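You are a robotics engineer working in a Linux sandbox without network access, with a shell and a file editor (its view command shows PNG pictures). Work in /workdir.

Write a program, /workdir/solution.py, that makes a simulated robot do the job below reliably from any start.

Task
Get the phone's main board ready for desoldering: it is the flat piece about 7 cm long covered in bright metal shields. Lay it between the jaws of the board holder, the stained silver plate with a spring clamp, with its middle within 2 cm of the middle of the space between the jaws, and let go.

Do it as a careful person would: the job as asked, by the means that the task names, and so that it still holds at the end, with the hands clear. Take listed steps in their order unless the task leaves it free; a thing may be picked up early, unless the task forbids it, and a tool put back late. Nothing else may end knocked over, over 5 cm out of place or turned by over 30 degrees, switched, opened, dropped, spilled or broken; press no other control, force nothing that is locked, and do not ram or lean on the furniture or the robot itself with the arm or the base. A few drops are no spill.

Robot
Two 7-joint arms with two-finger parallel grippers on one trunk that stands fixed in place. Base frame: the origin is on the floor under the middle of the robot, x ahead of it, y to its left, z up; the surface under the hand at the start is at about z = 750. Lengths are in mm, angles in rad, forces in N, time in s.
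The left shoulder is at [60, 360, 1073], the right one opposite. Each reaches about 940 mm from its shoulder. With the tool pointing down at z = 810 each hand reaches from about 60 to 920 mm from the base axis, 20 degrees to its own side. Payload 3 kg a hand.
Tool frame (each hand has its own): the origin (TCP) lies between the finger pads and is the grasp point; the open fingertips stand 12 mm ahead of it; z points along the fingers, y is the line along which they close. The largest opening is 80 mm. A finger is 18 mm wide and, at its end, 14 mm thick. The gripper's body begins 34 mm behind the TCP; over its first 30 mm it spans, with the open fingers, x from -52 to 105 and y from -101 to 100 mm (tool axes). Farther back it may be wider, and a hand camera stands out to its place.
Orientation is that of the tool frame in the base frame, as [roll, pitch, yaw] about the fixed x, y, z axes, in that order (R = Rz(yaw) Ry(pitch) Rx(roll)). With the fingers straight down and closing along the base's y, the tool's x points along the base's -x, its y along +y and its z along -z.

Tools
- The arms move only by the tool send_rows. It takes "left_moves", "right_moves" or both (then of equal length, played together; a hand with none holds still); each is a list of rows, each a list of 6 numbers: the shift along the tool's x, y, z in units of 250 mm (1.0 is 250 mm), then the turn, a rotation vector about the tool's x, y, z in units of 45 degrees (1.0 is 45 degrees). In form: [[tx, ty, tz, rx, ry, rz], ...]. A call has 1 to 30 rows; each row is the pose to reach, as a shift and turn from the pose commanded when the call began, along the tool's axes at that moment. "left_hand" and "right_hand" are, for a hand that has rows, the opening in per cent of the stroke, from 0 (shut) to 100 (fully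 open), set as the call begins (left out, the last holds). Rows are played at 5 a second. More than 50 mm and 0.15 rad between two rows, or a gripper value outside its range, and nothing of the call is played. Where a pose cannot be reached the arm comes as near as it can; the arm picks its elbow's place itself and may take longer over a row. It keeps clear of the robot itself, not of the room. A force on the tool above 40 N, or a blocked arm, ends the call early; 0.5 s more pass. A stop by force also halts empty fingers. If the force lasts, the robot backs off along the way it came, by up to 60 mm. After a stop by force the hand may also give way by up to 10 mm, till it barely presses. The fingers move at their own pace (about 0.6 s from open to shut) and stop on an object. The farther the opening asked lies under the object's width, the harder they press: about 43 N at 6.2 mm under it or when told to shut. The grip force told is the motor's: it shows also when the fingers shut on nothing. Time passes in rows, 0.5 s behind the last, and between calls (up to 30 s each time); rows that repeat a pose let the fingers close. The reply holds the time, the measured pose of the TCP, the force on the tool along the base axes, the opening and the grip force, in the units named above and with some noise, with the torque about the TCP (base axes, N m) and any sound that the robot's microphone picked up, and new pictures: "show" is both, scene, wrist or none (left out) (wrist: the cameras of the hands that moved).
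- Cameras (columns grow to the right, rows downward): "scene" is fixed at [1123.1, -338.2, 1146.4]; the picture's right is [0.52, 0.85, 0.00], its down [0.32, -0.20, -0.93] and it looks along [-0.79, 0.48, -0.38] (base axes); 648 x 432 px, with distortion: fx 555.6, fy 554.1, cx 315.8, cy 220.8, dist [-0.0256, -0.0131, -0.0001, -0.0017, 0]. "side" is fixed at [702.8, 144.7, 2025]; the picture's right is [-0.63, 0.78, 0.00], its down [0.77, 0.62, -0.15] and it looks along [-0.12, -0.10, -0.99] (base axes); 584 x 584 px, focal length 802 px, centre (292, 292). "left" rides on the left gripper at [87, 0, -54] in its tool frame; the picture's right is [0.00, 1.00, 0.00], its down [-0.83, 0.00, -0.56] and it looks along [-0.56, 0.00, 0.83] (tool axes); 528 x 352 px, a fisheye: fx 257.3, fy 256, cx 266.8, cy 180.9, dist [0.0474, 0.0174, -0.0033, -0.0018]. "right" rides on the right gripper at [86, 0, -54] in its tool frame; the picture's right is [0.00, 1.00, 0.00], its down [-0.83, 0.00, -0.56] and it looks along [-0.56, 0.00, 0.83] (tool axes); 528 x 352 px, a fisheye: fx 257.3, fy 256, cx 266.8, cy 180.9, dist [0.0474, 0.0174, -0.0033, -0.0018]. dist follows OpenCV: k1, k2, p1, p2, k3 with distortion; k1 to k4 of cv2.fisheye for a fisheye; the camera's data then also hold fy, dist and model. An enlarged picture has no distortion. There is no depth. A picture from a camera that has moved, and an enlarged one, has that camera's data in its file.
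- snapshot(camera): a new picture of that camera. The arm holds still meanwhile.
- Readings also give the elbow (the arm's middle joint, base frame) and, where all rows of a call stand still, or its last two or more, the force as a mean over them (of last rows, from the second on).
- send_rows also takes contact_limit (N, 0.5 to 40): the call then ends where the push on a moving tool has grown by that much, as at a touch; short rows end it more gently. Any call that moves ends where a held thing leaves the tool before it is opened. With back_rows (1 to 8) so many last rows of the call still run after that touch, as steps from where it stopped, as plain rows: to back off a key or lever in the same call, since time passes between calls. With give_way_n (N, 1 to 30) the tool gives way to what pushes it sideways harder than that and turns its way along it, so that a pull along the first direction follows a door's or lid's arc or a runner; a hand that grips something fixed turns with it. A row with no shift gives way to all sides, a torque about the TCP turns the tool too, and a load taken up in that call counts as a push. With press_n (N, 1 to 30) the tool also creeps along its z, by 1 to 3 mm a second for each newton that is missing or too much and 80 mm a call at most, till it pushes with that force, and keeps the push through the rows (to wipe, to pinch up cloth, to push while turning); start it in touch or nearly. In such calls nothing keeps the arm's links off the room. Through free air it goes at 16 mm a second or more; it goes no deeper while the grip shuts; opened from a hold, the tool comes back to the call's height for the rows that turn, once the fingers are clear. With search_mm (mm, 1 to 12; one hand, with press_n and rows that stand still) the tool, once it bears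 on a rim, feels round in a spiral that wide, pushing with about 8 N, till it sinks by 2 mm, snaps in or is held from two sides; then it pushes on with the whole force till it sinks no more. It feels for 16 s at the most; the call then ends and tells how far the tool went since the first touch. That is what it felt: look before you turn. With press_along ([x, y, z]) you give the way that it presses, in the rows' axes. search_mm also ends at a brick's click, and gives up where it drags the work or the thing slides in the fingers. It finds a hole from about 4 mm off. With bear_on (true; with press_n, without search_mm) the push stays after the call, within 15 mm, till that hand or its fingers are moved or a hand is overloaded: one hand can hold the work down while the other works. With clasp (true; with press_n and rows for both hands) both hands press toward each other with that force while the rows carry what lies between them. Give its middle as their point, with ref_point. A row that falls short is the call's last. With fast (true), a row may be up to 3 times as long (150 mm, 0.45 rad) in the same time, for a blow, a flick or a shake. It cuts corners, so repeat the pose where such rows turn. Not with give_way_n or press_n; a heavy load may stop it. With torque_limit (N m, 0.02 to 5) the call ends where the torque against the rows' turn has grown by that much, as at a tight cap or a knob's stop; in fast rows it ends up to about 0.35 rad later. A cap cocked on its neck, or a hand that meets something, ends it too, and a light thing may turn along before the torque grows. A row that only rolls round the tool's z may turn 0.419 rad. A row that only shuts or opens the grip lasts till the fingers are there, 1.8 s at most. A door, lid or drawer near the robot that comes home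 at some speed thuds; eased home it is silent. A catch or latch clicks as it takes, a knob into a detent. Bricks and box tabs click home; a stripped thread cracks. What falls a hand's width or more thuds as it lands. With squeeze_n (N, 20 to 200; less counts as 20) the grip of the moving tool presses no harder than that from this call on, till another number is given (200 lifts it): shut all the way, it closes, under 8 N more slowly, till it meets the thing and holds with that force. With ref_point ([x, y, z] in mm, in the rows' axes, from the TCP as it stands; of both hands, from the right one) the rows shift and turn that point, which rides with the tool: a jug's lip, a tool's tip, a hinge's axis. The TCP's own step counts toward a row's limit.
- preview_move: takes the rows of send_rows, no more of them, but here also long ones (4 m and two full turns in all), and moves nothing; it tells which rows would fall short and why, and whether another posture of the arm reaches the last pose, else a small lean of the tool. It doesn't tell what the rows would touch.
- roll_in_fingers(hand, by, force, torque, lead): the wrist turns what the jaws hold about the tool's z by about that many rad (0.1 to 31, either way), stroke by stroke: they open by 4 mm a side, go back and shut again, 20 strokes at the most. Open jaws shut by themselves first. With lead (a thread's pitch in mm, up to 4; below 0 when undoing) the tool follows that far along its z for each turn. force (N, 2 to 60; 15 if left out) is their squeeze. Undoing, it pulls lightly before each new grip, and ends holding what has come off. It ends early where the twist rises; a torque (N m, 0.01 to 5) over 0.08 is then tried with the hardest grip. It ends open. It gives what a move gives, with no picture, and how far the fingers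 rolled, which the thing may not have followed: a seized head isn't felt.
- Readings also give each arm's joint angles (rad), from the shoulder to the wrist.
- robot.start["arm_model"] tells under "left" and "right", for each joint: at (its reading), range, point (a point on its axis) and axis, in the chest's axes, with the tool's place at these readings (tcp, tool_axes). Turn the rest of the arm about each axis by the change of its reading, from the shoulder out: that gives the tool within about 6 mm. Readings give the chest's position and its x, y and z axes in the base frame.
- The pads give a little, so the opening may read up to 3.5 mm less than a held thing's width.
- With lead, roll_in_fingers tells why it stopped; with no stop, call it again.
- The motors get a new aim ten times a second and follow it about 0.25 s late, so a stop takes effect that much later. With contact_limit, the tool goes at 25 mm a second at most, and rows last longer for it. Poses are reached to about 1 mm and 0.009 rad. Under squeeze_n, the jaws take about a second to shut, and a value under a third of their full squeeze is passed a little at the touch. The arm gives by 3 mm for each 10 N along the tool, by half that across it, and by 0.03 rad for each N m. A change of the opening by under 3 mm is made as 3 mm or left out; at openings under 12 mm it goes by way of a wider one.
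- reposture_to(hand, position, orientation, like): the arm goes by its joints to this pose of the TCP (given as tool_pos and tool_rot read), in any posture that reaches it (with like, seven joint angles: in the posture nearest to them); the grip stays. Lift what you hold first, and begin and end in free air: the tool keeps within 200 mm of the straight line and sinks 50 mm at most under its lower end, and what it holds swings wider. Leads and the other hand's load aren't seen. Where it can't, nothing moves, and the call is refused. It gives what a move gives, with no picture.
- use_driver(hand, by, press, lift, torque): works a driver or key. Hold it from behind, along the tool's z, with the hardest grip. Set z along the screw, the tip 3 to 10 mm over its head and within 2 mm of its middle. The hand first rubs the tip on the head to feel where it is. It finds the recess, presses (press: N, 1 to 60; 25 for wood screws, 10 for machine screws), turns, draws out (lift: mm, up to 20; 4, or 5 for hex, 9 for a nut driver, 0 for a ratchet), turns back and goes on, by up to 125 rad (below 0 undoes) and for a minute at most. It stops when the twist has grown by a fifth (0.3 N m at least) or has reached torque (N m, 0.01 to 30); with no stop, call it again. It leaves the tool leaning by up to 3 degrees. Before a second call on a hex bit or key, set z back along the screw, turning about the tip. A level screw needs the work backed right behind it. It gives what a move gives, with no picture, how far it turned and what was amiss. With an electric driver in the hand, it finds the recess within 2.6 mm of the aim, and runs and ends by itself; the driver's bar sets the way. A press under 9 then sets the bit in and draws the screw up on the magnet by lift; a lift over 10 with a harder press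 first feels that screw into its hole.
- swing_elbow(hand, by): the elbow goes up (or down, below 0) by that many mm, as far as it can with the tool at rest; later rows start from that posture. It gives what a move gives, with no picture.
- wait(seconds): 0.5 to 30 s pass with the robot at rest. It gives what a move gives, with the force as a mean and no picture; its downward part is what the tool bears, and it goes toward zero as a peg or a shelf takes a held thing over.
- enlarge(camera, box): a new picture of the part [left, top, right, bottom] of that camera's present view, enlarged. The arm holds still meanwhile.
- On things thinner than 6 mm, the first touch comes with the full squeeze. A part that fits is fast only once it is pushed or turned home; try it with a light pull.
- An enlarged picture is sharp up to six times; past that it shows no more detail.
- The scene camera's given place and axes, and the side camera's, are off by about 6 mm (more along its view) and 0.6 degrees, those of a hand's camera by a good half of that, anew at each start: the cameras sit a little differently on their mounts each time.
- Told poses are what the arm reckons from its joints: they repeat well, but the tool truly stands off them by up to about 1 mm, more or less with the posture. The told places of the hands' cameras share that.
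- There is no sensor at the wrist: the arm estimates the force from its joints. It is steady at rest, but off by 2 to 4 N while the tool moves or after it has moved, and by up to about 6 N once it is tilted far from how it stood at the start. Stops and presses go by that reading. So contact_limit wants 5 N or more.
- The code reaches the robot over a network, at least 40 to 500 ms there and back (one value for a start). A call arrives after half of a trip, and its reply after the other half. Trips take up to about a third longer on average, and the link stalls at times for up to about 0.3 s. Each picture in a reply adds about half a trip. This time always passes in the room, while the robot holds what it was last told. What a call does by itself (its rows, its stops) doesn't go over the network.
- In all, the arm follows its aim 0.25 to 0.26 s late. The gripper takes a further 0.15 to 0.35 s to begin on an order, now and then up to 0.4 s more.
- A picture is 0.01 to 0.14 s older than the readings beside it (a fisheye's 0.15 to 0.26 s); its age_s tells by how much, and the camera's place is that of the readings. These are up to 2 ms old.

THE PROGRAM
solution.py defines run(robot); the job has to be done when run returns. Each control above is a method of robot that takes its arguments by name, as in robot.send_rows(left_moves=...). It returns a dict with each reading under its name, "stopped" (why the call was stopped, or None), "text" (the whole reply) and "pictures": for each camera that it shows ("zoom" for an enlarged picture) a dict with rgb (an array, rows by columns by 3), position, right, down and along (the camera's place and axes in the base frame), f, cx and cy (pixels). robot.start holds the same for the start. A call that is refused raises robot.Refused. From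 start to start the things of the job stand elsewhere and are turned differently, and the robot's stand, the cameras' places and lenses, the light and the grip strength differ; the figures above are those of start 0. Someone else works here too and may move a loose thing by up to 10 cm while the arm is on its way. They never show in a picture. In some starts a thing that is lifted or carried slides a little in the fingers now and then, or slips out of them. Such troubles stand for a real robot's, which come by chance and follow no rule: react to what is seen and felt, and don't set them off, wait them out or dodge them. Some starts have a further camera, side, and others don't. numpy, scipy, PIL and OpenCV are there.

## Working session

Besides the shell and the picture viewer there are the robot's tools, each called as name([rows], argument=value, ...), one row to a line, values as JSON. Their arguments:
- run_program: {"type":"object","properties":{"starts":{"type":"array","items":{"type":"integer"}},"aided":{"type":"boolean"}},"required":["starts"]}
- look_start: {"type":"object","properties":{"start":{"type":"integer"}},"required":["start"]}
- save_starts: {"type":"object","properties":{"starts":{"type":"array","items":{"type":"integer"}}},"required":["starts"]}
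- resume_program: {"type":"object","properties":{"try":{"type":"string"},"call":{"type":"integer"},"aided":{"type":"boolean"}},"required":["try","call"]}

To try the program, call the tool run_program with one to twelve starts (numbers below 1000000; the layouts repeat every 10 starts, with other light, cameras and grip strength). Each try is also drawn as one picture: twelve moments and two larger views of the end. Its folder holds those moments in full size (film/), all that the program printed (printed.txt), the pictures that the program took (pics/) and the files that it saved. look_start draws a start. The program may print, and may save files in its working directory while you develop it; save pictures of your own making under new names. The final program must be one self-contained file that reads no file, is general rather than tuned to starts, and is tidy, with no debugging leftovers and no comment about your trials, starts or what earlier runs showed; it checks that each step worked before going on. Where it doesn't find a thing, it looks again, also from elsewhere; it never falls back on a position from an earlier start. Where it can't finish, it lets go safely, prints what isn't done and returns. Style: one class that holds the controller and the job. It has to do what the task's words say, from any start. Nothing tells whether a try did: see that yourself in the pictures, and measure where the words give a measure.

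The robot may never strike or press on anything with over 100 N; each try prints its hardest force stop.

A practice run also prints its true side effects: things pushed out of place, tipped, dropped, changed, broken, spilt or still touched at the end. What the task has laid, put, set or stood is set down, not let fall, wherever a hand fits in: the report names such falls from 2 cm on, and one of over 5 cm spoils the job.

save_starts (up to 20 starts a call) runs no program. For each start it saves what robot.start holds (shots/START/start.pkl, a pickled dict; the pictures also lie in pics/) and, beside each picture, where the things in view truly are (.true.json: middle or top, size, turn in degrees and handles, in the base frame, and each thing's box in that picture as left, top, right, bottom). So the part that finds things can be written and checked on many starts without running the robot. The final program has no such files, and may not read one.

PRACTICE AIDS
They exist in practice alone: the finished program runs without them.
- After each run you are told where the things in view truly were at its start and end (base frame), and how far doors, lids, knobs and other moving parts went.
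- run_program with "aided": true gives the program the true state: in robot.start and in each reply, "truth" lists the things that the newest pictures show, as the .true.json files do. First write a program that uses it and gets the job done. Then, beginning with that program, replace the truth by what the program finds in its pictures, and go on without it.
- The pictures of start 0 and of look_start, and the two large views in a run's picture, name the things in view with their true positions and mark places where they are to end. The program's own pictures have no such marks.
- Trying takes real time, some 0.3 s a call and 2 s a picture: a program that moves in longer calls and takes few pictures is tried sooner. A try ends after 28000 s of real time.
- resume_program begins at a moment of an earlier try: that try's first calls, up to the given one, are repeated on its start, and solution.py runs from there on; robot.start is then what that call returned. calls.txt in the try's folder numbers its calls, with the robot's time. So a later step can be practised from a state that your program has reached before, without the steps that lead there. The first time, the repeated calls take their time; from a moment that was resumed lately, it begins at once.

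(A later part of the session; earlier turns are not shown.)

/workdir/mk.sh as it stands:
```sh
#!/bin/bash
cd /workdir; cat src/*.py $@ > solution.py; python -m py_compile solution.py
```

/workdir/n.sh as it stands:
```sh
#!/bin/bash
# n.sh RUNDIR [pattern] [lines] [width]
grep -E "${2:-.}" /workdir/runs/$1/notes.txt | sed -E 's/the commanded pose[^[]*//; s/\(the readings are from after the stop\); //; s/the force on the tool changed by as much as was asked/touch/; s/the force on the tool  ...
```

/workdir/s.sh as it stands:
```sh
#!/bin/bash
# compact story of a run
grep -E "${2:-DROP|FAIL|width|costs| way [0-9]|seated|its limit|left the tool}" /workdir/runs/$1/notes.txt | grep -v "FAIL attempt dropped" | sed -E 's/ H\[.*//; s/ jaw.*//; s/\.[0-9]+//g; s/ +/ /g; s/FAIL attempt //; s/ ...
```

```bash
cd /workdir && ./s.sh 030_start33; ./n.sh 030_start33 'see_board|STOP' 22 140
```

```text
37 [663 -155 753 y-5 p0 r-0] way 0 width 59 HIGH 
51 [663 -155 753 y-5 p0 r-0] way 2 width 47 HIGH 
64 [663 -155 752 y-5 p0 r-0] way 7 
64 FAIL-not step [-22 -10 0] 
81 [648 -161 753 y-4 p0 r-0] way 1 width 38
127 seated [-0 -4 7 y0 p0 r0] B[545, 211, 773] y-64 t1 [772, 775]
22.3 r see_board True 0.86 [662.7 -155.6 745.1 y-5.1 p0.3 r-0.3]  B[658, -156, 754] y-95 t0 [753, 756]
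26.2 r see_board True 0.87 [663.1 -155.5 746.3 y-5.1 p0.8 r-0.3]  B[658, -156, 754] y-95 t0 [753, 756]
33.2 r STOP row 12: touch; [664.8 -155.5 768.2 y-5.1 p0 r0] [0.9, 0, 1.5] 0.00 None 
37.6 r see_board True 0.88 [663.3 -155.5 746.5 y-5.1 p0.7 r-0.5]  B[658, -156, 754] y-95 t0 [753, 756]
37.6 r see_board True 0.90 [663.3 -155.5 753.2 y-5.1 p0.6 r-0.5]  B[658, -156, 754] y-95 t0 [753, 756]
44.2 r STOP row 4: touch; [666.5 -156 772.7 y-5.1 p0.1 r0.2] [-0.9, -2.9, 2.6] 59.30 None 
48.9 r see_board True 0.89 [663.2 -155.4 752.8 y-5.1 p0.8 r-0.2]  B[658, -156, 754] y-95 t0 [753, 756]
51.2 r see_board True 0.90 [663.1 -155.3 753 y-5.1 p0.5 r-0.3]  B[658, -156, 754] y-95 t0 [753, 756]
57.6 r STOP row 6: touch; [683.1 -157 772.8 y-4.8 p-0.4 r0.3] [0, -2.5, 1.5] 47.10 None 
62.4 r see_board True 0.91 [663.6 -155.4 753.3 y-5.1 p0.8 r-0.4]  B[658, -156, 754] y-95 t0 [753, 756]
64.8 r see_board True 0.89 [663.1 -155.4 752.9 y-5.1 p0.7 r-0.4]  B[658, -156, 754] y-95 t0 [753, 756]
73.3 r STOP row 18: touch; [665.3 -155.1 768.4 y-5.4 p0.3 r-0.6] [-1, -1.4, 0.6] 0.00 None 
81.1 r see_board True 0.90 [648 -161.8 753.1 y-4.3 p0.7 r-0.4]  B[643, -163, 754] y-94 t0 [753, 756]
88.4 r STOP row 10: touch; [650.9 -162.6 765.5 y-4.3 p-0.1 r0.1] [-1.7, -2.6, 0.4] 48.60 None 
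127.7 r see_board True 0.79 [550.1 213.6 771.9 y25.4 p0.6 r-0.1]  B[545, 211, 773] y-64 t1 [772, 775] jaw -0
```

```bash
cd /workdir && ./mk.sh dev.py
```

```text
(no output)
```

run_program(starts=[40,41,42,43,44,45,46,47,48,49], aided=true)

```text
start 40: the program ran to its end; ended at 134 s after 79 calls; force stops 0; side effects: none; picture: runs/031_start40/film.png
truly, at the start (base frame, mm): phone main board middle [612.0, -195.0, 754.0], turned -90.0 degrees; holder jaws top [543.0, 265.0, 772.0], turned -64.0 degrees; focus knob middle [661.0, 374.0, 965.0], turned to -0.2 degrees (shut -300.0, open 300.0); ring light thumbscrew middle [538.0, 407.0, 971.0], turned to -0.0 degrees (shut 0.0, open 360.0); zoom knob middle [522.0, 427.0, 997.0], turned to 0.0 degrees (shut 0.0, open 270.0); microscope head middle [562.0, 450.0, 1048.0], slid to -0.0 (shut -20.0, open 20.0); ring light switch middle [630.0, 489.0, 1023.0], turned to 44.0 degrees (shut 0.0, open 44.0); stencil case middle [512.0, -50.0, 754.0], turned -90.0 degrees; plastic pry pick middle [545.0, -50.0, 753.0], turned -90.0 degrees; glue tube cap middle [666.0, 276.0, 776.0], turned 174.0 degrees; holder jaw middle [569.0, 278.0, 771.0], slid to -3.0 (shut -3.0, open 8.0); black screwdriver middle [644.0, 285.0, 768.0], turned -174.0 degrees; board holder middle [560.0, 273.0, 769.0], turned -64.0 degrees; steel dipping dish middle [705.0, -310.0, 764.0], turned -90.0 degrees; glue tube middle [672.0, 335.0, 772.0], turned 174.0 degrees; phone battery middle [617.0, -30.0, 760.0], turned -91.0 degrees
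truly, at the end (base frame, mm): phone main board middle [547.0, 263.0, 773.0], turned -65.0 degrees; holder jaws top [545.0, 267.0, 772.0], turned -64.0 degrees; grey screwdriver middle [528.0, 43.0, 761.0], turned 125.0 degrees; flux syringe cap middle [529.0, 10.0, 762.0], turned 118.0 degrees; toothbrush middle [525.0, 117.0, 758.0], turned 129.0 degrees; used wick piece middle [551.0, 86.0, 753.0], turned -90.0 degrees; flux syringe middle [562.0, 28.0, 762.0], turned 118.0 degrees; earpiece speaker middle [554.0, -2.0, 754.0], turned -89.0 degrees; stencil case middle [512.0, -50.0, 754.0], turned -90.0 degrees; plastic pry pick middle [545.0, -50.0, 753.0], turned -90.0 degrees; steel spatula middle [608.0, 107.0, 755.0], turned 128.0 degrees; crumpled tissue middle [600.0, 140.0, 760.0]; charging board middle [627.0, 64.0, 754.0], turned -90.0 degrees; flex cable middle [633.0, 39.0, 755.0], turned -90.0 degrees; phone battery middle [617.0, -30.0, 760.0], turned -91.0 degrees; alcohol bottle cap middle [697.0, 62.0, 868.0], turned -138.0 degrees
truly, parts that move: focus knob turns from -300 (shut) to 300 (open) degrees: -0.2 at the start, -0.2 to -0.2 on the way, -0.2 at the end; ring light thumbscrew turns from 0 (shut) to 360 (open) degrees: -0 at the start, -0 to -0 on the way, -0 at the end; zoom knob turns from 0 (shut) to 270 (open) degrees: 0 at the start, 0 to 0 on the way, 0 at the end; microscope head slides from -20 (shut) to 20 (open) mm: -0 at the start, -0 to -0 on the way, -0 at the end; ring light switch turns from 0 (shut) to 44 (open) degrees: 44 at the start, 44 to 44 on the way, 44 at the end; holder jaw slides from -3 (shut) to 8 (open) mm: -3 at the start, -3 to 1.1 on the way, -0.1 at the end; copper wick end turns from -60 (shut)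 to 60 (open) degrees: 0 at the start, 0 to 0 on the way, 0 at the end; copper wick middle turns from -60 (shut) to 60 (open) degrees: 0.2 at the start, 0.2 to 0.2 on the way, 0.2 at the end
The board is clamped between the jaws of the holder.

start 41: the program ran to its end; ended at 368 s after 235 calls; force stops 0; side effects: stencil case was pushed out of place; picture: runs/031_start41/film.png
truly, at the start (base frame, mm): phone main board middle [588.0, -278.0, 754.0], turned -90.0 degrees; holder jaws top [543.0, 165.0, 772.0], turned -64.0 degrees; focus knob middle [661.0, 274.0, 965.0], turned to -0.2 degrees (shut -300.0, open 300.0); ring light thumbscrew middle [538.0, 307.0, 971.0], turned to -0.0 degrees (shut 0.0, open 360.0); microscope head middle [562.0, 350.0, 1048.0], slid to -0.0 (shut -20.0, open 20.0); zoom knob middle [522.0, 327.0, 997.0], turned to 0.0 degrees (shut 0.0, open 270.0); ring light switch middle [630.0, 388.0, 1023.0], turned to 44.0 degrees (shut 0.0, open 44.0); glue tube cap middle [666.0, 176.0, 776.0], turned 174.0 degrees; holder jaw middle [569.0, 178.0, 771.0], slid to -3.0 (shut -3.0, open 8.0); plastic pry pick middle [545.0, -150.0, 753.0], turned -90.0 degrees; black screwdriver middle [644.0, 184.0, 768.0], turned -174.0 degrees; stencil case middle [512.0, -150.0, 754.0], turned -90.0 degrees; glue tube middle [672.0, 235.0, 772.0], turned 174.0 degrees; board holder middle [560.0, 173.0, 769.0], turned -64.0 degrees; alcohol bottle cap middle [697.0, -38.0, 868.0], turned -138.0 degrees; phone battery middle [617.0, -130.0, 760.0], turned -91.0 degrees
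truly, at the end (base frame, mm): phone main board middle [545.0, 162.0, 773.0], turned -64.0 degrees; holder jaws top [543.0, 165.0, 772.0], turned -64.0 degrees; toothbrush middle [525.0, 17.0, 758.0], turned 129.0 degrees; soldering iron middle [471.0, 205.0, 764.0], turned 180.0 degrees; used wick piece middle [551.0, -14.0, 753.0], turned -90.0 degrees; grey screwdriver middle [529.0, -57.0, 761.0], turned 125.0 degrees; board holder middle [560.0, 173.0, 769.0], turned -64.0 degrees; crumpled tissue middle [600.0, 40.0, 760.0]; holder jaw middle [572.0, 179.0, 771.0], slid to -0.0 (shut -3.0, open 8.0); zoom knob middle [522.0, 327.0, 997.0], turned to 0.0 degrees (shut 0.0, open 270.0); steel spatula middle [608.0, 7.0, 755.0], turned 128.0 degrees; flux syringe cap middle [532.0, -91.0, 762.0], turned 116.0 degrees; copper wick end middle [550.0, 206.0, 765.0], turned to 0.0 degrees (shut -60.0, open 60.0); flux syringe middle [566.0, -74.0, 762.0], turned 116.0 degrees; copper wick middle middle [540.0, 219.0, 764.0], turned to 0.2 degrees (shut -60.0, open 60.0); soldering iron cord middle [491.0, 95.0, 687.0]
truly, parts that move: focus knob turns from -300 (shut) to 300 (open) degrees: -0.2 at the start, -0.2 to -0.2 on the way, -0.2 at the end; ring light thumbscrew turns from 0 (shut) to 360 (open) degrees: -0 at the start, -0 to -0 on the way, -0 at the end; microscope head slides from -20 (shut) to 20 (open) mm: -0 at the start, -0 to -0 on the way, -0 at the end; zoom knob turns from 0 (shut) to 270 (open) degrees: 0 at the start, 0 to 0 on the way, 0 at the end; ring light switch turns from 0 (shut) to 44 (open) degrees: 44 at the start, 44 to 44 on the way, 44 at the end; holder jaw slides from -3 (shut) to 8 (open) mm: -3 at the start, -3 to 1.6 on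 the way, -0 at the end; tweezers arm turns from 0 (shut) to 3 (open) degrees: -0 at the start, -0 to -0 on the way, -0 at the end; copper wick end turns from -60 (shut) to 60 (open) degrees: 0 at the start, 0 to 0 on the way, 0 at the end
The board is clamped between the jaws of the holder.

start 42: the program ran to its end; ended at 786 s after 429 calls; force stops 0; side effects: none; picture: runs/031_start42/film.png
truly, at the start (base frame, mm): phone main board middle [607.0, -195.0, 754.0], turned -90.0 degrees; holder jaws top [543.0, 265.0, 772.0], turned -64.0 degrees; ring light thumbscrew middle [538.0, 407.0, 971.0], turned to -0.0 degrees (shut 0.0, open 360.0); zoom knob middle [522.0, 427.0, 997.0], turned to 0.0 degrees (shut 0.0, open 270.0); microscope head middle [562.0, 450.0, 1048.0], slid to -0.0 (shut -20.0, open 20.0); focus knob middle [661.0, 374.0, 965.0], turned to -0.2 degrees (shut -300.0, open 300.0); soldering iron middle [471.0, 305.0, 764.0], turned 180.0 degrees; holder jaw middle [569.0, 278.0, 771.0], slid to -3.0 (shut -3.0, open 8.0); board holder middle [560.0, 273.0, 769.0], turned -64.0 degrees; solder wick spool middle [511.0, 355.0, 764.0], turned -90.0 degrees; solder paste jar middle [566.0, 370.0, 775.0], turned 10.0 degrees; black screwdriver middle [644.0, 284.0, 768.0], turned -174.0 degrees; stencil case middle [512.0, -50.0, 754.0], turned -90.0 degrees; glue tube cap middle [666.0, 276.0, 776.0], turned 174.0 degrees; plastic pry pick middle [545.0, -50.0, 753.0], turned -90.0 degrees; green chip middle [608.0, 394.0, 761.0], turned -94.0 degrees
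truly, at the end (base frame, mm): phone main board middle [507.0, -13.0, 754.0], turned -85.0 degrees; holder jaws top [543.0, 265.0, 772.0], turned -64.0 degrees; grey screwdriver middle [526.0, 48.0, 761.0], turned 123.0 degrees; flux syringe cap middle [525.0, 19.0, 762.0], turned 112.0 degrees; stencil case middle [512.0, -50.0, 754.0], turned -90.0 degrees; plastic pry pick middle [545.0, -50.0, 753.0], turned -90.0 degrees; earpiece speaker middle [553.0, -2.0, 754.0], turned -83.0 degrees; flux syringe middle [560.0, 33.0, 762.0], turned 112.0 degrees; used wick piece middle [551.0, 86.0, 753.0], turned -90.0 degrees; toothbrush middle [525.0, 117.0, 758.0], turned 129.0 degrees; phone battery middle [618.0, -30.0, 760.0], turned -91.0 degrees; opened phone middle [630.0, -32.0, 757.0], turned -91.0 degrees; solder offcut middle [534.0, 154.0, 753.0], turned -90.0 degrees; flex cable middle [633.0, 39.0, 755.0], turned -90.0 degrees; steel spatula middle [608.0, 107.0, 755.0], turned 128.0 degrees; charging board middle [627.0, 64.0, 754.0], turned -90.0 degrees
truly, parts that move: ring light thumbscrew turns from 0 (shut) to 360 (open) degrees: -0 at the start, -0 to -0 on the way, -0 at the end; zoom knob turns from 0 (shut) to 270 (open) degrees: 0 at the start, 0 to 0 on the way, 0 at the end; microscope head slides from -20 (shut) to 20 (open) mm: -0 at the start, -0 to -0 on the way, -0 at the end; focus knob turns from -300 (shut) to 300 (open) degrees: -0.2 at the start, -0.2 to -0.2 on the way, -0.2 at the end; holder jaw slides from -3 (shut) to 8 (open) mm: -3 at the start, -3 to -3 on the way, -3 at the end; plate temperature dial turns from 0 (shut) to 270 (open) degrees: 0 at the start, 0 to 0 on the way, 0 at the end; copper wick root turns from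 -60 (shut) to 60 (open) degrees: 2.2 at the start, 2.2 to 2.2 on the way, 2.2 at the end; copper wick middle turns from -60 (shut) to 60 (open) degrees: 0.2 at the start, 0.2 to 0.2 on the way, 0.2 at the end
Not done: the board is not clamped between the jaws of the holder.

start 43: the program ran to its end; ended at 142 s after 78 calls; force stops 0; side effects: none; picture: runs/031_start43/film.png
truly, at the start (base frame, mm): phone main board middle [584.0, -218.0, 754.0], turned -90.0 degrees; holder jaws top [543.0, 215.0, 772.0], turned -64.0 degrees; ring light thumbscrew middle [538.0, 357.0, 971.0], turned to -0.0 degrees (shut 0.0, open 360.0); focus knob middle [661.0, 324.0, 965.0], turned to -0.2 degrees (shut -300.0, open 300.0); zoom knob middle [522.0, 377.0, 997.0], turned to 0.0 degrees (shut 0.0, open 270.0); microscope head middle [562.0, 400.0, 1048.0], slid to -0.0 (shut -20.0, open 20.0); ring light switch middle [630.0, 439.0, 1023.0], turned to 44.0 degrees (shut 0.0, open 44.0); holder jaw middle [569.0, 228.0, 771.0], slid to -3.0 (shut -3.0, open 8.0); board holder middle [560.0, 223.0, 769.0], turned -64.0 degrees; copper wick end middle [550.0, 256.0, 765.0], turned to 0.0 degrees (shut -60.0, open 60.0); copper wick middle middle [540.0, 270.0, 764.0], turned to 0.2 degrees (shut -60.0, open 60.0); black screwdriver middle [644.0, 235.0, 768.0], turned -174.0 degrees; glue tube cap middle [666.0, 226.0, 776.0], turned 174.0 degrees; copper wick root middle [528.0, 281.0, 763.0], turned to 2.2 degrees (shut -60.0, open 60.0); soldering iron middle [471.0, 255.0, 764.0], turned 180.0 degrees; solder paste jar middle [566.0, 320.0, 775.0], turned 10.0 degrees
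truly, at the end (base frame, mm): phone main board middle [545.0, 212.0, 773.0], turned -64.0 degrees; holder jaws top [543.0, 215.0, 772.0], turned -64.0 degrees; toothbrush middle [525.0, 67.0, 758.0], turned 129.0 degrees; grey screwdriver middle [528.0, -7.0, 761.0], turned 125.0 degrees; used wick piece middle [551.0, 36.0, 753.0], turned -90.0 degrees; flux syringe cap middle [529.0, -40.0, 762.0], turned 118.0 degrees; flux syringe middle [562.0, -22.0, 762.0], turned 118.0 degrees; crumpled tissue middle [600.0, 90.0, 760.0]; steel spatula middle [608.0, 57.0, 755.0], turned 128.0 degrees; earpiece speaker middle [554.0, -52.0, 754.0], turned -89.0 degrees; stencil case middle [512.0, -100.0, 754.0], turned -90.0 degrees; zoom knob middle [522.0, 377.0, 997.0], turned to 0.0 degrees (shut 0.0, open 270.0); soldering iron middle [471.0, 255.0, 764.0], turned 180.0 degrees; plastic pry pick middle [546.0, -93.0, 753.0], turned -89.0 degrees; board holder middle [560.0, 224.0, 769.0], turned -64.0 degrees; charging board middle [627.0, 14.0, 754.0], turned -90.0 degrees
truly, parts that move: ring light thumbscrew turns from 0 (shut) to 360 (open) degrees: -0 at the start, -0 to -0 on the way, -0 at the end; focus knob turns from -300 (shut) to 300 (open) degrees: -0.2 at the start, -0.2 to -0.2 on the way, -0.2 at the end; zoom knob turns from 0 (shut) to 270 (open) degrees: 0 at the start, 0 to 0 on the way, 0 at the end; microscope head slides from -20 (shut) to 20 (open) mm: -0 at the start, -0 to -0 on the way, -0 at the end; ring light switch turns from 0 (shut) to 44 (open) degrees: 44 at the start, 44 to 44 on the way, 44 at the end; holder jaw slides from -3 (shut) to 8 (open) mm: -3 at the start, -3 to 1.3 on the way, -0 at the end; copper wick end turns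 from -60 (shut) to 60 (open) degrees: 0 at the start, 0 to 0 on the way, 0 at the end; copper wick middle turns from -60 (shut) to 60 (open) degrees: 0.2 at the start, 0.2 to 0.2 on the way, 0.2 at the end
The board is clamped between the jaws of the holder.

start 44: the program ran to its end; ended at 105 s after 58 calls; force stops 0; side effects: none; picture: runs/031_start44/film.png
truly, at the start (base frame, mm): phone main board middle [581.0, -258.0, 754.0], turned -90.0 degrees; holder jaws top [543.0, 215.0, 772.0], turned -64.0 degrees; ring light thumbscrew middle [538.0, 357.0, 971.0], turned to -0.0 degrees (shut 0.0, open 360.0); focus knob middle [661.0, 324.0, 965.0], turned to -0.2 degrees (shut -300.0, open 300.0); zoom knob middle [522.0, 377.0, 997.0], turned to 0.0 degrees (shut 0.0, open 270.0); microscope head middle [562.0, 400.0, 1048.0], slid to -0.0 (shut -20.0, open 20.0); ring light switch middle [630.0, 439.0, 1023.0], turned to 44.0 degrees (shut 0.0, open 44.0); plastic pry pick middle [545.0, -100.0, 753.0], turned -90.0 degrees; stencil case middle [512.0, -100.0, 754.0], turned -90.0 degrees; phone battery middle [617.0, -80.0, 760.0], turned -91.0 degrees; marker pen middle [703.0, -128.0, 757.0], turned -1.0 degrees; opened phone middle [629.0, -82.0, 757.0], turned -91.0 degrees; steel dipping dish middle [705.0, -360.0, 764.0], turned -90.0 degrees; holder jaw middle [569.0, 228.0, 771.0], slid to -3.0 (shut -3.0, open 8.0); board holder middle [560.0, 223.0, 769.0], turned -64.0 degrees; copper wick end middle [550.0, 256.0, 765.0], turned to 0.0 degrees (shut -60.0, open 60.0)
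truly, at the end (base frame, mm): phone main board middle [545.0, 212.0, 773.0], turned -64.0 degrees; holder jaws top [543.0, 215.0, 772.0], turned -64.0 degrees; toothbrush middle [525.0, 67.0, 758.0], turned 129.0 degrees; grey screwdriver middle [528.0, -7.0, 761.0], turned 125.0 degrees; used wick piece middle [551.0, 36.0, 753.0], turned -90.0 degrees; flux syringe cap middle [529.0, -40.0, 762.0], turned 118.0 degrees; flux syringe middle [562.0, -22.0, 762.0], turned 118.0 degrees; crumpled tissue middle [600.0, 90.0, 760.0]; steel spatula middle [608.0, 57.0, 755.0], turned 128.0 degrees; earpiece speaker middle [554.0, -52.0, 754.0], turned -89.0 degrees; stencil case middle [512.0, -100.0, 754.0], turned -90.0 degrees; zoom knob middle [522.0, 377.0, 997.0], turned to 0.0 degrees (shut 0.0, open 270.0); soldering iron middle [471.0, 255.0, 764.0], turned 180.0 degrees; board holder middle [560.0, 223.0, 769.0], turned -64.0 degrees; charging board middle [627.0, 14.0, 754.0], turned -90.0 degrees; plastic pry pick middle [545.0, -100.0, 753.0], turned -90.0 degrees
truly, parts that move: ring light thumbscrew turns from 0 (shut) to 360 (open) degrees: -0 at the start, -0 to -0 on the way, -0 at the end; focus knob turns from -300 (shut) to 300 (open) degrees: -0.2 at the start, -0.2 to -0.2 on the way, -0.2 at the end; zoom knob turns from 0 (shut) to 270 (open) degrees: 0 at the start, 0 to 0 on the way, 0 at the end; microscope head slides from -20 (shut) to 20 (open) mm: -0 at the start, -0 to -0 on the way, -0 at the end; ring light switch turns from 0 (shut) to 44 (open) degrees: 44 at the start, 44 to 44 on the way, 44 at the end; holder jaw slides from -3 (shut) to 8 (open) mm: -3 at the start, -3 to 1.6 on the way, -0 at the end; copper wick end turns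 from -60 (shut) to 60 (open) degrees: 0 at the start, 0 to 0 on the way, 0 at the end; tweezers arm turns from 0 (shut) to 3 (open) degrees: -0 at the start, -0 to -0 on the way, -0 at the end
The board is clamped between the jaws of the holder.

start 45: the program ran to its end; ended at 71 s after 44 calls; force stops 0; side effects: none; picture: runs/031_start45/film.png
truly, at the start (base frame, mm): phone main board middle [543.0, -255.0, 754.0], turned -90.0 degrees; holder jaws top [493.0, 215.0, 772.0], turned -64.0 degrees; focus knob middle [611.0, 324.0, 965.0], turned to -0.2 degrees (shut -300.0, open 300.0); alcohol bottle cap middle [647.0, 12.0, 868.0], turned -138.0 degrees; black screwdriver middle [594.0, 234.0, 768.0], turned -174.0 degrees; glue tube cap middle [616.0, 226.0, 776.0], turned 174.0 degrees; holder jaw middle [519.0, 228.0, 771.0], slid to -3.0 (shut -3.0, open 8.0); ring light thumbscrew middle [488.0, 357.0, 971.0], turned to -0.0 degrees (shut 0.0, open 360.0); board holder middle [510.0, 223.0, 769.0], turned -64.0 degrees; crumpled tissue middle [550.0, 90.0, 760.0]; charging socket middle [617.0, 117.0, 754.0], turned -90.0 degrees; clear dust cap middle [681.0, 169.0, 771.0], turned -85.0 degrees; steel pry card middle [646.0, 135.0, 753.0], turned -89.0 degrees; fingerprint key middle [617.0, 83.0, 754.0], turned -90.0 degrees; copper wick end middle [500.0, 256.0, 765.0], turned to 0.0 degrees (shut -60.0, open 60.0); loudspeaker module middle [646.0, 92.0, 754.0], turned -90.0 degrees
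truly, at the end (base frame, mm): phone main board middle [495.0, 212.0, 773.0], turned -64.0 degrees; holder jaws top [494.0, 215.0, 772.0], turned -64.0 degrees; toothbrush middle [475.0, 67.0, 758.0], turned 129.0 degrees; used wick piece middle [501.0, 36.0, 753.0], turned -90.0 degrees; grey screwdriver middle [478.0, -7.0, 761.0], turned 125.0 degrees; flux syringe middle [512.0, -22.0, 762.0], turned 118.0 degrees; flux syringe cap middle [479.0, -40.0, 762.0], turned 118.0 degrees; crumpled tissue middle [550.0, 90.0, 760.0]; zoom knob middle [472.0, 377.0, 997.0], turned to 0.0 degrees (shut 0.0, open 270.0); steel spatula middle [558.0, 57.0, 755.0], turned 128.0 degrees; ring light thumbscrew middle [488.0, 357.0, 971.0], turned to -0.0 degrees (shut 0.0, open 360.0); alcohol bottle cap middle [647.0, 12.0, 868.0], turned -138.0 degrees; earpiece speaker middle [504.0, -52.0, 754.0], turned -89.0 degrees; charging board middle [577.0, 14.0, 754.0], turned -90.0 degrees; green film scrap middle [587.0, 44.0, 753.0], turned -90.0 degrees; flex cable middle [583.0, -11.0, 755.0], turned -90.0 degrees
truly, parts that move: focus knob turns from -300 (shut) to 300 (open) degrees: -0.2 at the start, -0.2 to -0.2 on the way, -0.2 at the end; holder jaw slides from -3 (shut) to 8 (open) mm: -3 at the start, -3 to 1.9 on the way, -0.1 at the end; ring light thumbscrew turns from 0 (shut) to 360 (open) degrees: -0 at the start, -0 to -0 on the way, -0 at the end; copper wick end turns from -60 (shut) to 60 (open) degrees: 0 at the start, 0 to 0 on the way, 0 at the end; zoom knob turns from 0 (shut) to 270 (open) degrees: 0 at the start, 0 to 0 on the way, 0 at the end; microscope head slides from -20 (shut) to 20 (open) mm: -0 at the start, -0 to -0 on the way, -0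 at the end; copper wick root turns from -60 (shut) to 60 (open) degrees: 2.2 at the start, 2.2 to 2.2 on the way, 2.2 at the end; tweezers arm turns from 0 (shut) to 3 (open) degrees: -0 at the start, -0 to -0 on the way, -0 at the end
The board is clamped between the jaws of the holder.

start 46: the program ran to its end; ended at 82 s after 44 calls; force stops 0; side effects: none; picture: runs/031_start46/film.png
truly, at the start (base frame, mm): phone main board middle [609.0, -259.0, 754.0], turned -90.0 degrees; holder jaws top [543.0, 165.0, 772.0], turned -64.0 degrees; ring light thumbscrew middle [538.0, 307.0, 971.0], turned to -0.0 degrees (shut 0.0, open 360.0); zoom knob middle [522.0, 327.0, 997.0], turned to 0.0 degrees (shut 0.0, open 270.0); microscope head middle [562.0, 350.0, 1048.0], slid to -0.0 (shut -20.0, open 20.0); focus knob middle [661.0, 274.0, 965.0], turned to -0.2 degrees (shut -300.0, open 300.0); soldering iron middle [471.0, 205.0, 764.0], turned 180.0 degrees; solder wick spool middle [511.0, 255.0, 764.0], turned -90.0 degrees; holder jaw middle [569.0, 178.0, 771.0], slid to -3.0 (shut -3.0, open 8.0); board holder middle [560.0, 173.0, 769.0], turned -64.0 degrees; stencil case middle [512.0, -150.0, 754.0], turned -90.0 degrees; solder paste jar middle [566.0, 270.0, 775.0], turned 10.0 degrees; plastic pry pick middle [545.0, -150.0, 753.0], turned -90.0 degrees; flux syringe cap middle [529.0, -90.0, 762.0], turned 118.0 degrees; grey chip middle [596.0, 308.0, 761.0], turned -94.0 degrees; green chip middle [608.0, 294.0, 761.0], turned -94.0 degrees
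truly, at the end (base frame, mm): phone main board middle [545.0, 162.0, 773.0], turned -65.0 degrees; holder jaws top [543.0, 165.0, 772.0], turned -64.0 degrees; toothbrush middle [525.0, 17.0, 758.0], turned 129.0 degrees; soldering iron middle [471.0, 205.0, 764.0], turned 180.0 degrees; used wick piece middle [551.0, -14.0, 753.0], turned -90.0 degrees; grey screwdriver middle [528.0, -57.0, 761.0], turned 125.0 degrees; board holder middle [560.0, 173.0, 769.0], turned -64.0 degrees; crumpled tissue middle [600.0, 40.0, 760.0]; holder jaw middle [572.0, 179.0, 771.0], slid to 0.0 (shut -3.0, open 8.0); zoom knob middle [522.0, 327.0, 997.0], turned to 0.0 degrees (shut 0.0, open 270.0); steel spatula middle [608.0, 7.0, 755.0], turned 128.0 degrees; flux syringe cap middle [529.0, -90.0, 762.0], turned 118.0 degrees; flux syringe middle [562.0, -72.0, 762.0], turned 118.0 degrees; copper wick end middle [550.0, 206.0, 765.0], turned to 0.0 degrees (shut -60.0, open 60.0); copper wick middle middle [540.0, 219.0, 764.0], turned to 0.2 degrees (shut -60.0, open 60.0); soldering iron cord middle [491.0, 95.0, 687.0]
truly, parts that move: ring light thumbscrew turns from 0 (shut) to 360 (open) degrees: -0 at the start, -0 to -0 on the way, -0 at the end; zoom knob turns from 0 (shut) to 270 (open) degrees: 0 at the start, 0 to 0 on the way, 0 at the end; microscope head slides from -20 (shut) to 20 (open) mm: -0 at the start, -0 to -0 on the way, -0 at the end; focus knob turns from -300 (shut) to 300 (open) degrees: -0.2 at the start, -0.2 to -0.2 on the way, -0.2 at the end; holder jaw slides from -3 (shut) to 8 (open) mm: -3 at the start, -3 to 2.5 on the way, 0 at the end; copper wick end turns from -60 (shut) to 60 (open) degrees: 0 at the start, 0 to 0 on the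 way, 0 at the end; tweezers arm turns from 0 (shut) to 3 (open) degrees: -0 at the start, -0 to -0 on the way, -0 at the end; copper wick root turns from -60 (shut) to 60 (open) degrees: 2.2 at the start, 2.2 to 2.2 on the way, 2.2 at the end
The board is clamped between the jaws of the holder.

start 47: the program ran to its end; ended at 144 s after 79 calls; force stops 0; side effects: none; picture: runs/031_start47/film.png
truly, at the start (base frame, mm): phone main board middle [617.0, -266.0, 754.0], turned -90.0 degrees; holder jaws top [543.0, 215.0, 772.0], turned -64.0 degrees; focus knob middle [661.0, 324.0, 965.0], turned to -0.2 degrees (shut -300.0, open 300.0); ring light thumbscrew middle [538.0, 357.0, 971.0], turned to -0.0 degrees (shut 0.0, open 360.0); zoom knob middle [522.0, 377.0, 997.0], turned to 0.0 degrees (shut 0.0, open 270.0); microscope head middle [562.0, 400.0, 1048.0], slid to -0.0 (shut -20.0, open 20.0); alcohol bottle cap middle [697.0, 12.0, 868.0], turned -138.0 degrees; ring light switch middle [630.0, 438.0, 1023.0], turned to 44.0 degrees (shut 0.0, open 44.0); holder jaw middle [569.0, 228.0, 771.0], slid to -3.0 (shut -3.0, open 8.0); board holder middle [560.0, 223.0, 769.0], turned -64.0 degrees; black screwdriver middle [644.0, 234.0, 768.0], turned -174.0 degrees; glue tube cap middle [666.0, 226.0, 776.0], turned 174.0 degrees; copper wick end middle [550.0, 256.0, 765.0], turned to 0.0 degrees (shut -60.0, open 60.0); crumpled tissue middle [600.0, 90.0, 760.0]; copper wick middle middle [540.0, 269.0, 764.0], turned to 0.2 degrees (shut -60.0, open 60.0); copper wick root middle [528.0, 281.0, 763.0], turned to 2.2 degrees (shut -60.0, open 60.0)
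truly, at the end (base frame, mm): phone main board middle [546.0, 212.0, 773.0], turned -65.0 degrees; holder jaws top [544.0, 216.0, 772.0], turned -64.0 degrees; toothbrush middle [525.0, 67.0, 758.0], turned 129.0 degrees; grey screwdriver middle [528.0, -7.0, 761.0], turned 125.0 degrees; used wick piece middle [551.0, 36.0, 753.0], turned -90.0 degrees; flux syringe cap middle [529.0, -40.0, 762.0], turned 118.0 degrees; flux syringe middle [562.0, -22.0, 762.0], turned 118.0 degrees; crumpled tissue middle [600.0, 90.0, 760.0]; steel spatula middle [608.0, 57.0, 755.0], turned 128.0 degrees; earpiece speaker middle [554.0, -52.0, 754.0], turned -89.0 degrees; stencil case middle [512.0, -100.0, 754.0], turned -90.0 degrees; zoom knob middle [522.0, 377.0, 997.0], turned to 0.0 degrees (shut 0.0, open 270.0); soldering iron middle [471.0, 255.0, 764.0], turned 180.0 degrees; charging board middle [627.0, 14.0, 754.0], turned -90.0 degrees; board holder middle [561.0, 224.0, 769.0], turned -64.0 degrees; plastic pry pick middle [545.0, -100.0, 753.0], turned -90.0 degrees
truly, parts that move: focus knob turns from -300 (shut) to 300 (open) degrees: -0.2 at the start, -0.2 to -0.2 on the way, -0.2 at the end; ring light thumbscrew turns from 0 (shut) to 360 (open) degrees: -0 at the start, -0 to -0 on the way, -0 at the end; zoom knob turns from 0 (shut) to 270 (open) degrees: 0 at the start, 0 to 0 on the way, 0 at the end; microscope head slides from -20 (shut) to 20 (open) mm: -0 at the start, -0 to -0 on the way, -0 at the end; ring light switch turns from 0 (shut) to 44 (open) degrees: 44 at the start, 44 to 44 on the way, 44 at the end; holder jaw slides from -3 (shut) to 8 (open) mm: -3 at the start, -3 to 1.4 on the way, -0 at the end; copper wick end turns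 from -60 (shut) to 60 (open) degrees: 0 at the start, 0 to 0 on the way, 0 at the end; copper wick middle turns from -60 (shut) to 60 (open) degrees: 0.2 at the start, 0.2 to 0.2 on the way, 0.2 at the end
The board is clamped between the jaws of the holder.

start 48: the program ran to its end; ended at 232 s after 138 calls; force stops 0; side effects: none; picture: runs/031_start48/film.png
truly, at the start (base frame, mm): phone main board middle [616.0, -245.0, 754.0], turned -90.0 degrees; holder jaws top [543.0, 215.0, 772.0], turned -64.0 degrees; ring light thumbscrew middle [538.0, 357.0, 971.0], turned to -0.0 degrees (shut 0.0, open 360.0); focus knob middle [661.0, 324.0, 965.0], turned to -0.2 degrees (shut -300.0, open 300.0); zoom knob middle [522.0, 377.0, 997.0], turned to 0.0 degrees (shut 0.0, open 270.0); microscope head middle [562.0, 400.0, 1048.0], slid to -0.0 (shut -20.0, open 20.0); holder jaw middle [569.0, 228.0, 771.0], slid to -3.0 (shut -3.0, open 8.0); copper wick end middle [550.0, 256.0, 765.0], turned to 0.0 degrees (shut -60.0, open 60.0); board holder middle [560.0, 223.0, 769.0], turned -64.0 degrees; copper wick middle middle [540.0, 269.0, 764.0], turned to 0.2 degrees (shut -60.0, open 60.0); solder paste jar middle [566.0, 320.0, 775.0], turned 10.0 degrees; copper wick root middle [528.0, 281.0, 763.0], turned to 2.2 degrees (shut -60.0, open 60.0); solder wick spool middle [511.0, 305.0, 764.0], turned -90.0 degrees; glue tube cap middle [666.0, 226.0, 776.0], turned 174.0 degrees; black screwdriver middle [644.0, 234.0, 768.0], turned -174.0 degrees; soldering iron middle [471.0, 255.0, 764.0], turned 180.0 degrees
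truly, at the end (base frame, mm): phone main board middle [545.0, 211.0, 773.0], turned -65.0 degrees; holder jaws top [543.0, 215.0, 772.0], turned -65.0 degrees; toothbrush middle [525.0, 68.0, 758.0], turned 130.0 degrees; grey screwdriver middle [528.0, -7.0, 761.0], turned 125.0 degrees; used wick piece middle [551.0, 36.0, 753.0], turned -90.0 degrees; flux syringe cap middle [529.0, -40.0, 762.0], turned 118.0 degrees; flux syringe middle [562.0, -22.0, 762.0], turned 118.0 degrees; crumpled tissue middle [600.0, 90.0, 760.0]; steel spatula middle [608.0, 57.0, 755.0], turned 128.0 degrees; earpiece speaker middle [554.0, -52.0, 754.0], turned -89.0 degrees; stencil case middle [512.0, -100.0, 754.0], turned -90.0 degrees; soldering iron middle [471.0, 255.0, 764.0], turned 180.0 degrees; charging board middle [627.0, 14.0, 754.0], turned -90.0 degrees; board holder middle [560.0, 223.0, 769.0], turned -65.0 degrees; plastic pry pick middle [545.0, -100.0, 753.0], turned -90.0 degrees; green film scrap middle [637.0, 44.0, 753.0], turned -90.0 degrees
truly, parts that move: ring light thumbscrew turns from 0 (shut) to 360 (open) degrees: -0 at the start, -0 to -0 on the way, -0 at the end; focus knob turns from -300 (shut) to 300 (open) degrees: -0.2 at the start, -0.2 to -0.2 on the way, -0.2 at the end; zoom knob turns from 0 (shut) to 270 (open) degrees: 0 at the start, 0 to 0 on the way, 0 at the end; microscope head slides from -20 (shut) to 20 (open) mm: -0 at the start, -0 to -0 on the way, -0 at the end; holder jaw slides from -3 (shut) to 8 (open) mm: -3 at the start, -3 to 0.8 on the way, -0 at the end; copper wick end turns from -60 (shut) to 60 (open) degrees: 0 at the start, 0 to 0 on the way, 0 at the end; copper wick middle turns from -60 (shut)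 to 60 (open) degrees: 0.2 at the start, 0.2 to 0.2 on the way, 0.2 at the end; copper wick root turns from -60 (shut) to 60 (open) degrees: 2.2 at the start, 2.2 to 2.7 on the way, 2.7 at the end
The board is clamped between the jaws of the holder.

start 49: the program ran to its end; ended at 122 s after 64 calls; force stops 0; side effects: none; picture: runs/031_start49/film.png
truly, at the start (base frame, mm): phone main board middle [587.0, -168.0, 754.0], turned -90.0 degrees; holder jaws top [543.0, 265.0, 772.0], turned -64.0 degrees; ring light thumbscrew middle [538.0, 407.0, 971.0], turned to -0.0 degrees (shut 0.0, open 360.0); zoom knob middle [522.0, 427.0, 997.0], turned to 0.0 degrees (shut 0.0, open 270.0); microscope head middle [562.0, 450.0, 1048.0], slid to -0.0 (shut -20.0, open 20.0); soldering iron middle [471.0, 305.0, 764.0], turned 180.0 degrees; alcohol bottle cap middle [697.0, 62.0, 868.0], turned -138.0 degrees; focus knob middle [661.0, 374.0, 965.0], turned to -0.2 degrees (shut -300.0, open 300.0); copper wick root middle [528.0, 331.0, 763.0], turned to 2.2 degrees (shut -60.0, open 60.0); board holder middle [560.0, 273.0, 769.0], turned -64.0 degrees; solder wick spool middle [511.0, 355.0, 764.0], turned -90.0 degrees; copper wick middle middle [540.0, 320.0, 764.0], turned to 0.2 degrees (shut -60.0, open 60.0); holder jaw middle [569.0, 278.0, 771.0], slid to -3.0 (shut -3.0, open 8.0); marker pen middle [703.0, -78.0, 757.0], turned -1.0 degrees; copper wick end middle [550.0, 306.0, 765.0], turned to 0.0 degrees (shut -60.0, open 60.0); phone battery middle [617.0, -30.0, 760.0], turned -91.0 degrees
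truly, at the end (base frame, mm): phone main board middle [547.0, 262.0, 773.0], turned -65.0 degrees; holder jaws top [544.0, 266.0, 772.0], turned -64.0 degrees; grey screwdriver middle [528.0, 43.0, 761.0], turned 125.0 degrees; flux syringe cap middle [529.0, 10.0, 762.0], turned 118.0 degrees; toothbrush middle [525.0, 117.0, 758.0], turned 129.0 degrees; used wick piece middle [551.0, 86.0, 753.0], turned -90.0 degrees; flux syringe middle [562.0, 28.0, 762.0], turned 118.0 degrees; earpiece speaker middle [554.0, -2.0, 754.0], turned -89.0 degrees; stencil case middle [512.0, -50.0, 754.0], turned -90.0 degrees; plastic pry pick middle [545.0, -50.0, 753.0], turned -90.0 degrees; steel spatula middle [608.0, 107.0, 755.0], turned 128.0 degrees; crumpled tissue middle [600.0, 140.0, 760.0]; charging board middle [627.0, 64.0, 754.0], turned -90.0 degrees; flex cable middle [633.0, 39.0, 755.0], turned -90.0 degrees; alcohol bottle cap middle [697.0, 62.0, 868.0], turned -138.0 degrees; phone battery middle [617.0, -30.0, 760.0], turned -91.0 degrees
truly, parts that move: ring light thumbscrew turns from 0 (shut) to 360 (open) degrees: -0 at the start, -0 to -0 on the way, -0 at the end; zoom knob turns from 0 (shut) to 270 (open) degrees: 0 at the start, 0 to 0 on the way, 0 at the end; microscope head slides from -20 (shut) to 20 (open) mm: -0 at the start, -0 to -0 on the way, -0 at the end; focus knob turns from -300 (shut) to 300 (open) degrees: -0.2 at the start, -0.2 to -0.2 on the way, -0.2 at the end; copper wick root turns from -60 (shut) to 60 (open) degrees: 2.2 at the start, 2.2 to 2.2 on the way, 2.2 at the end; copper wick middle turns from -60 (shut) to 60 (open) degrees: 0.2 at the start, 0.2 to 0.2 on the way, 0.2 at the end; holder jaw slides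 from -3 (shut) to 8 (open) mm: -3 at the start, -3 to 2.1 on the way, 0.7 at the end; copper wick end turns from -60 (shut) to 60 (open) degrees: 0 at the start, 0 to 0 on the way, 0 at the end
The board is clamped between the jaws of the holder.
```

```bash
cd /workdir && for s in 40 41 43 44 47 48 49; do echo "== $s"; ./s.sh 031_start$s; done; echo == 42; ./s.sh 031_start42 | head -36
```

```text
== 40

25 [619 -196 752 y-0 p-0 r-0] way 0 width 38
82 [567 -142 752 y-39 p0 r-0] way 0 width 38
129 seated [-0 -3 7 y0 p0 r-0] B[547, 263, 773] y-65 t0 [772, 775]
== 41

25 [585 -280 752 y0 p0 r-0] way 0 width 38
45 STOP row 17 LEFT
45 row 17 LEFT
61 [546 21 761 y-50 p7 r15] way 4 width 60
95 [528 -253 752 y-40 p-0 r-0] way 0 width 38
113 STOP row 8 LEFT
113 row 8 LEFT
128 [530 -120 760 y-40 p3 r14] way 4 width 72 HIGH 
143 [530 -120 760 y-40 p3 r14] way 6 width 69 HIGH 
159 [530 -121 760 y-40 p3 r14] way 5 width 69 HIGH 
174 [530 -120 760 y-40 p3 r14] way 7 
193 the board has moved 
197 [525 -135 756 y-17 p-6 r1] way 0 width 59 HIGH 
207 [525 -135 756 y-17 p-6 r1] way 2 width 18 MISS 
229 [523 -136 753 y-6 p0 r-4] way 0 width 59 HIGH 
239 [523 -136 754 y-6 p-0 r-4] way 4 width 72 HIGH 
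256 [523 -136 754 y-6 p0 r-4] way 5 width 69 HIGH 
272 [523 -136 754 y-6 p0 r-4] way 6 width 69 HIGH 
289 [523 -136 754 y-6 p-0 r-4] way 3 width 42 HIGH 
301 [523 -136 754 y-6 p-0 r-4] way 8 
301 FAIL-not step [-22 11 -0] 
321 [508 -127 753 y-10 p-0 r-3] way 0 
334 STOP row 4 LEFT width 24
365 seated [0 -3 7 y0 p0 r0] B[545, 162, 773] y-64 t1 [772, 775]
== 43

15 the board has moved 
36 [540 -147 752 y33 p0 r-0] way 0 width 59 HIGH 
51 [540 -147 752 y33 p0 r-0] way 3 width 33
88 [576 -220 752 y-39 p0 r-0] way 0 width 38
137 seated [-0 -3 7 y0 p0 r0] B[545, 212, 773] y-64 t1 [772, 775]
== 44

28 [576 -258 753 y-0 p0 r-0] way 0 width 38
46 STOP row 2 LEFT
46 row 2 LEFT
53 [577 -265 752 y0 p0 r-0] way 0 width 38
100 seated [-0 -3 8 y0 p0 r-0] B[545, 212, 773] y-64 t0 [772, 775]
== 47

26 [615 -269 753 y0 p0 r-0] way 0 width 38
50 STOP row 24 LEFT
50 row 24 LEFT
57 [542 155 767 y5 p10 r13] way 4 width 59
94 [578 -207 753 y-43 p0 r-0] way 0 width 38
140 seated [0 -4 7 y0 p0 r0] B[546, 212, 773] y-65 t1 [772, 775]
== 48

25 [614 -244 752 y0 p0 r0] way 0 width 38
43 STOP row 6 LEFT
43 row 6 LEFT
49 [614 -243 752 y-1 p0 r-0] way 1 width 38
68 STOP row 9 LEFT
68 row 9 LEFT
75 [540 -253 752 y-39 p0 r-0] way 0 width 38
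96 STOP row 14 LEFT
96 row 14 LEFT
102 [539 117 761 y-36 p-0 r7] way 0 width 59 HIGH 
116 [539 115 761 y-35 p-0 r5] way 6 width 61
153 [560 -209 752 y-40 p0 r-0] way 0 width 38
178 STOP row 7 LEFT
178 row 7 LEFT
185 [553 193 763 y19 p0 r-0] way 0 width 24
227 seated [-0 -4 7 y0 p0 r0] B[545, 211, 773] y-65 t1 [772, 775]
== 49

37 [587 -165 753 y0 p0 r-0] way 0 width 38
60 STOP row 7 LEFT
60 row 7 LEFT
67 [559 -163 753 y-28 p0 r-0] way 0 width 38
117 seated [0 -4 7 y0 p0 r0] B[547, 262, 773] y-65 t1 [772, 775]
== 42

14 the board has moved 
43 [540 -193 752 y14 p0 r0] way 1 width 38
65 STOP row 14 LEFT
65 row 14 LEFT
72 [532 -77 754 y-65 p3 r-0] way 0 width 58 HIGH 
86 [532 -77 754 y-65 p3 r-0] way 2 width 38
106 STOP row 7 LEFT
106 row 7 LEFT
113 [565 -135 752 y-43 p0 r0] way 0 width 38
133 STOP row 7 LEFT
133 row 7 LEFT
144 [524 -24 755 y5 p-0 r0] way 0 width 59 HIGH 
155 [524 -24 755 y5 p-0 r0] way 4 width 72 HIGH 
174 [523 -24 755 y6 p-0 r0] way 2 width 47 HIGH 
185 [524 -24 755 y5 p-0 r0] way 5 width 70 HIGH 
203 [524 -24 755 y5 p-0 r0] way 6 width 70 HIGH 
222 [524 -24 755 y5 p-0 r-0] way 7 
222 FAIL-not step [-22 10 -0] 
238 [508 -17 753 y5 p0 r-3] way 5 width 58
257 STOP row 2 LEFT
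257 row 2 LEFT
266 [509 -16 754 y5 p0 r-3] way 0 width 58 HIGH 
278 [509 -15 753 y5 p0 r-3] way 4 width 71 HIGH 
296 [509 -16 753 y5 p0 r-3] way 6 width 71 HIGH 
313 [509 -16 753 y5 p0 r-3] way 3 width 41 HIGH 
324 [509 -16 753 y5 p0 r-3] way 2 width 46 HIGH 
335 [510 -16 753 y5 p0 r-3] way 8 
335 FAIL-not step None 
366 [509 -16 753 y5 p0 r-3] way 0 width 59 HIGH 
377 [509 -16 753 y5 p0 r-3] way 5 width 58
396 STOP row 3 LEFT
396 row 3 LEFT
405 [510 -12 752 y4 p0 r-0] way 4 width 71 HIGH 
424 [510 -12 752 y4 p0 r-0] way 6 width 68 HIGH 
441 [510 -12 752 y4 p0 r-0] way 3 width 41 HIGH 
```

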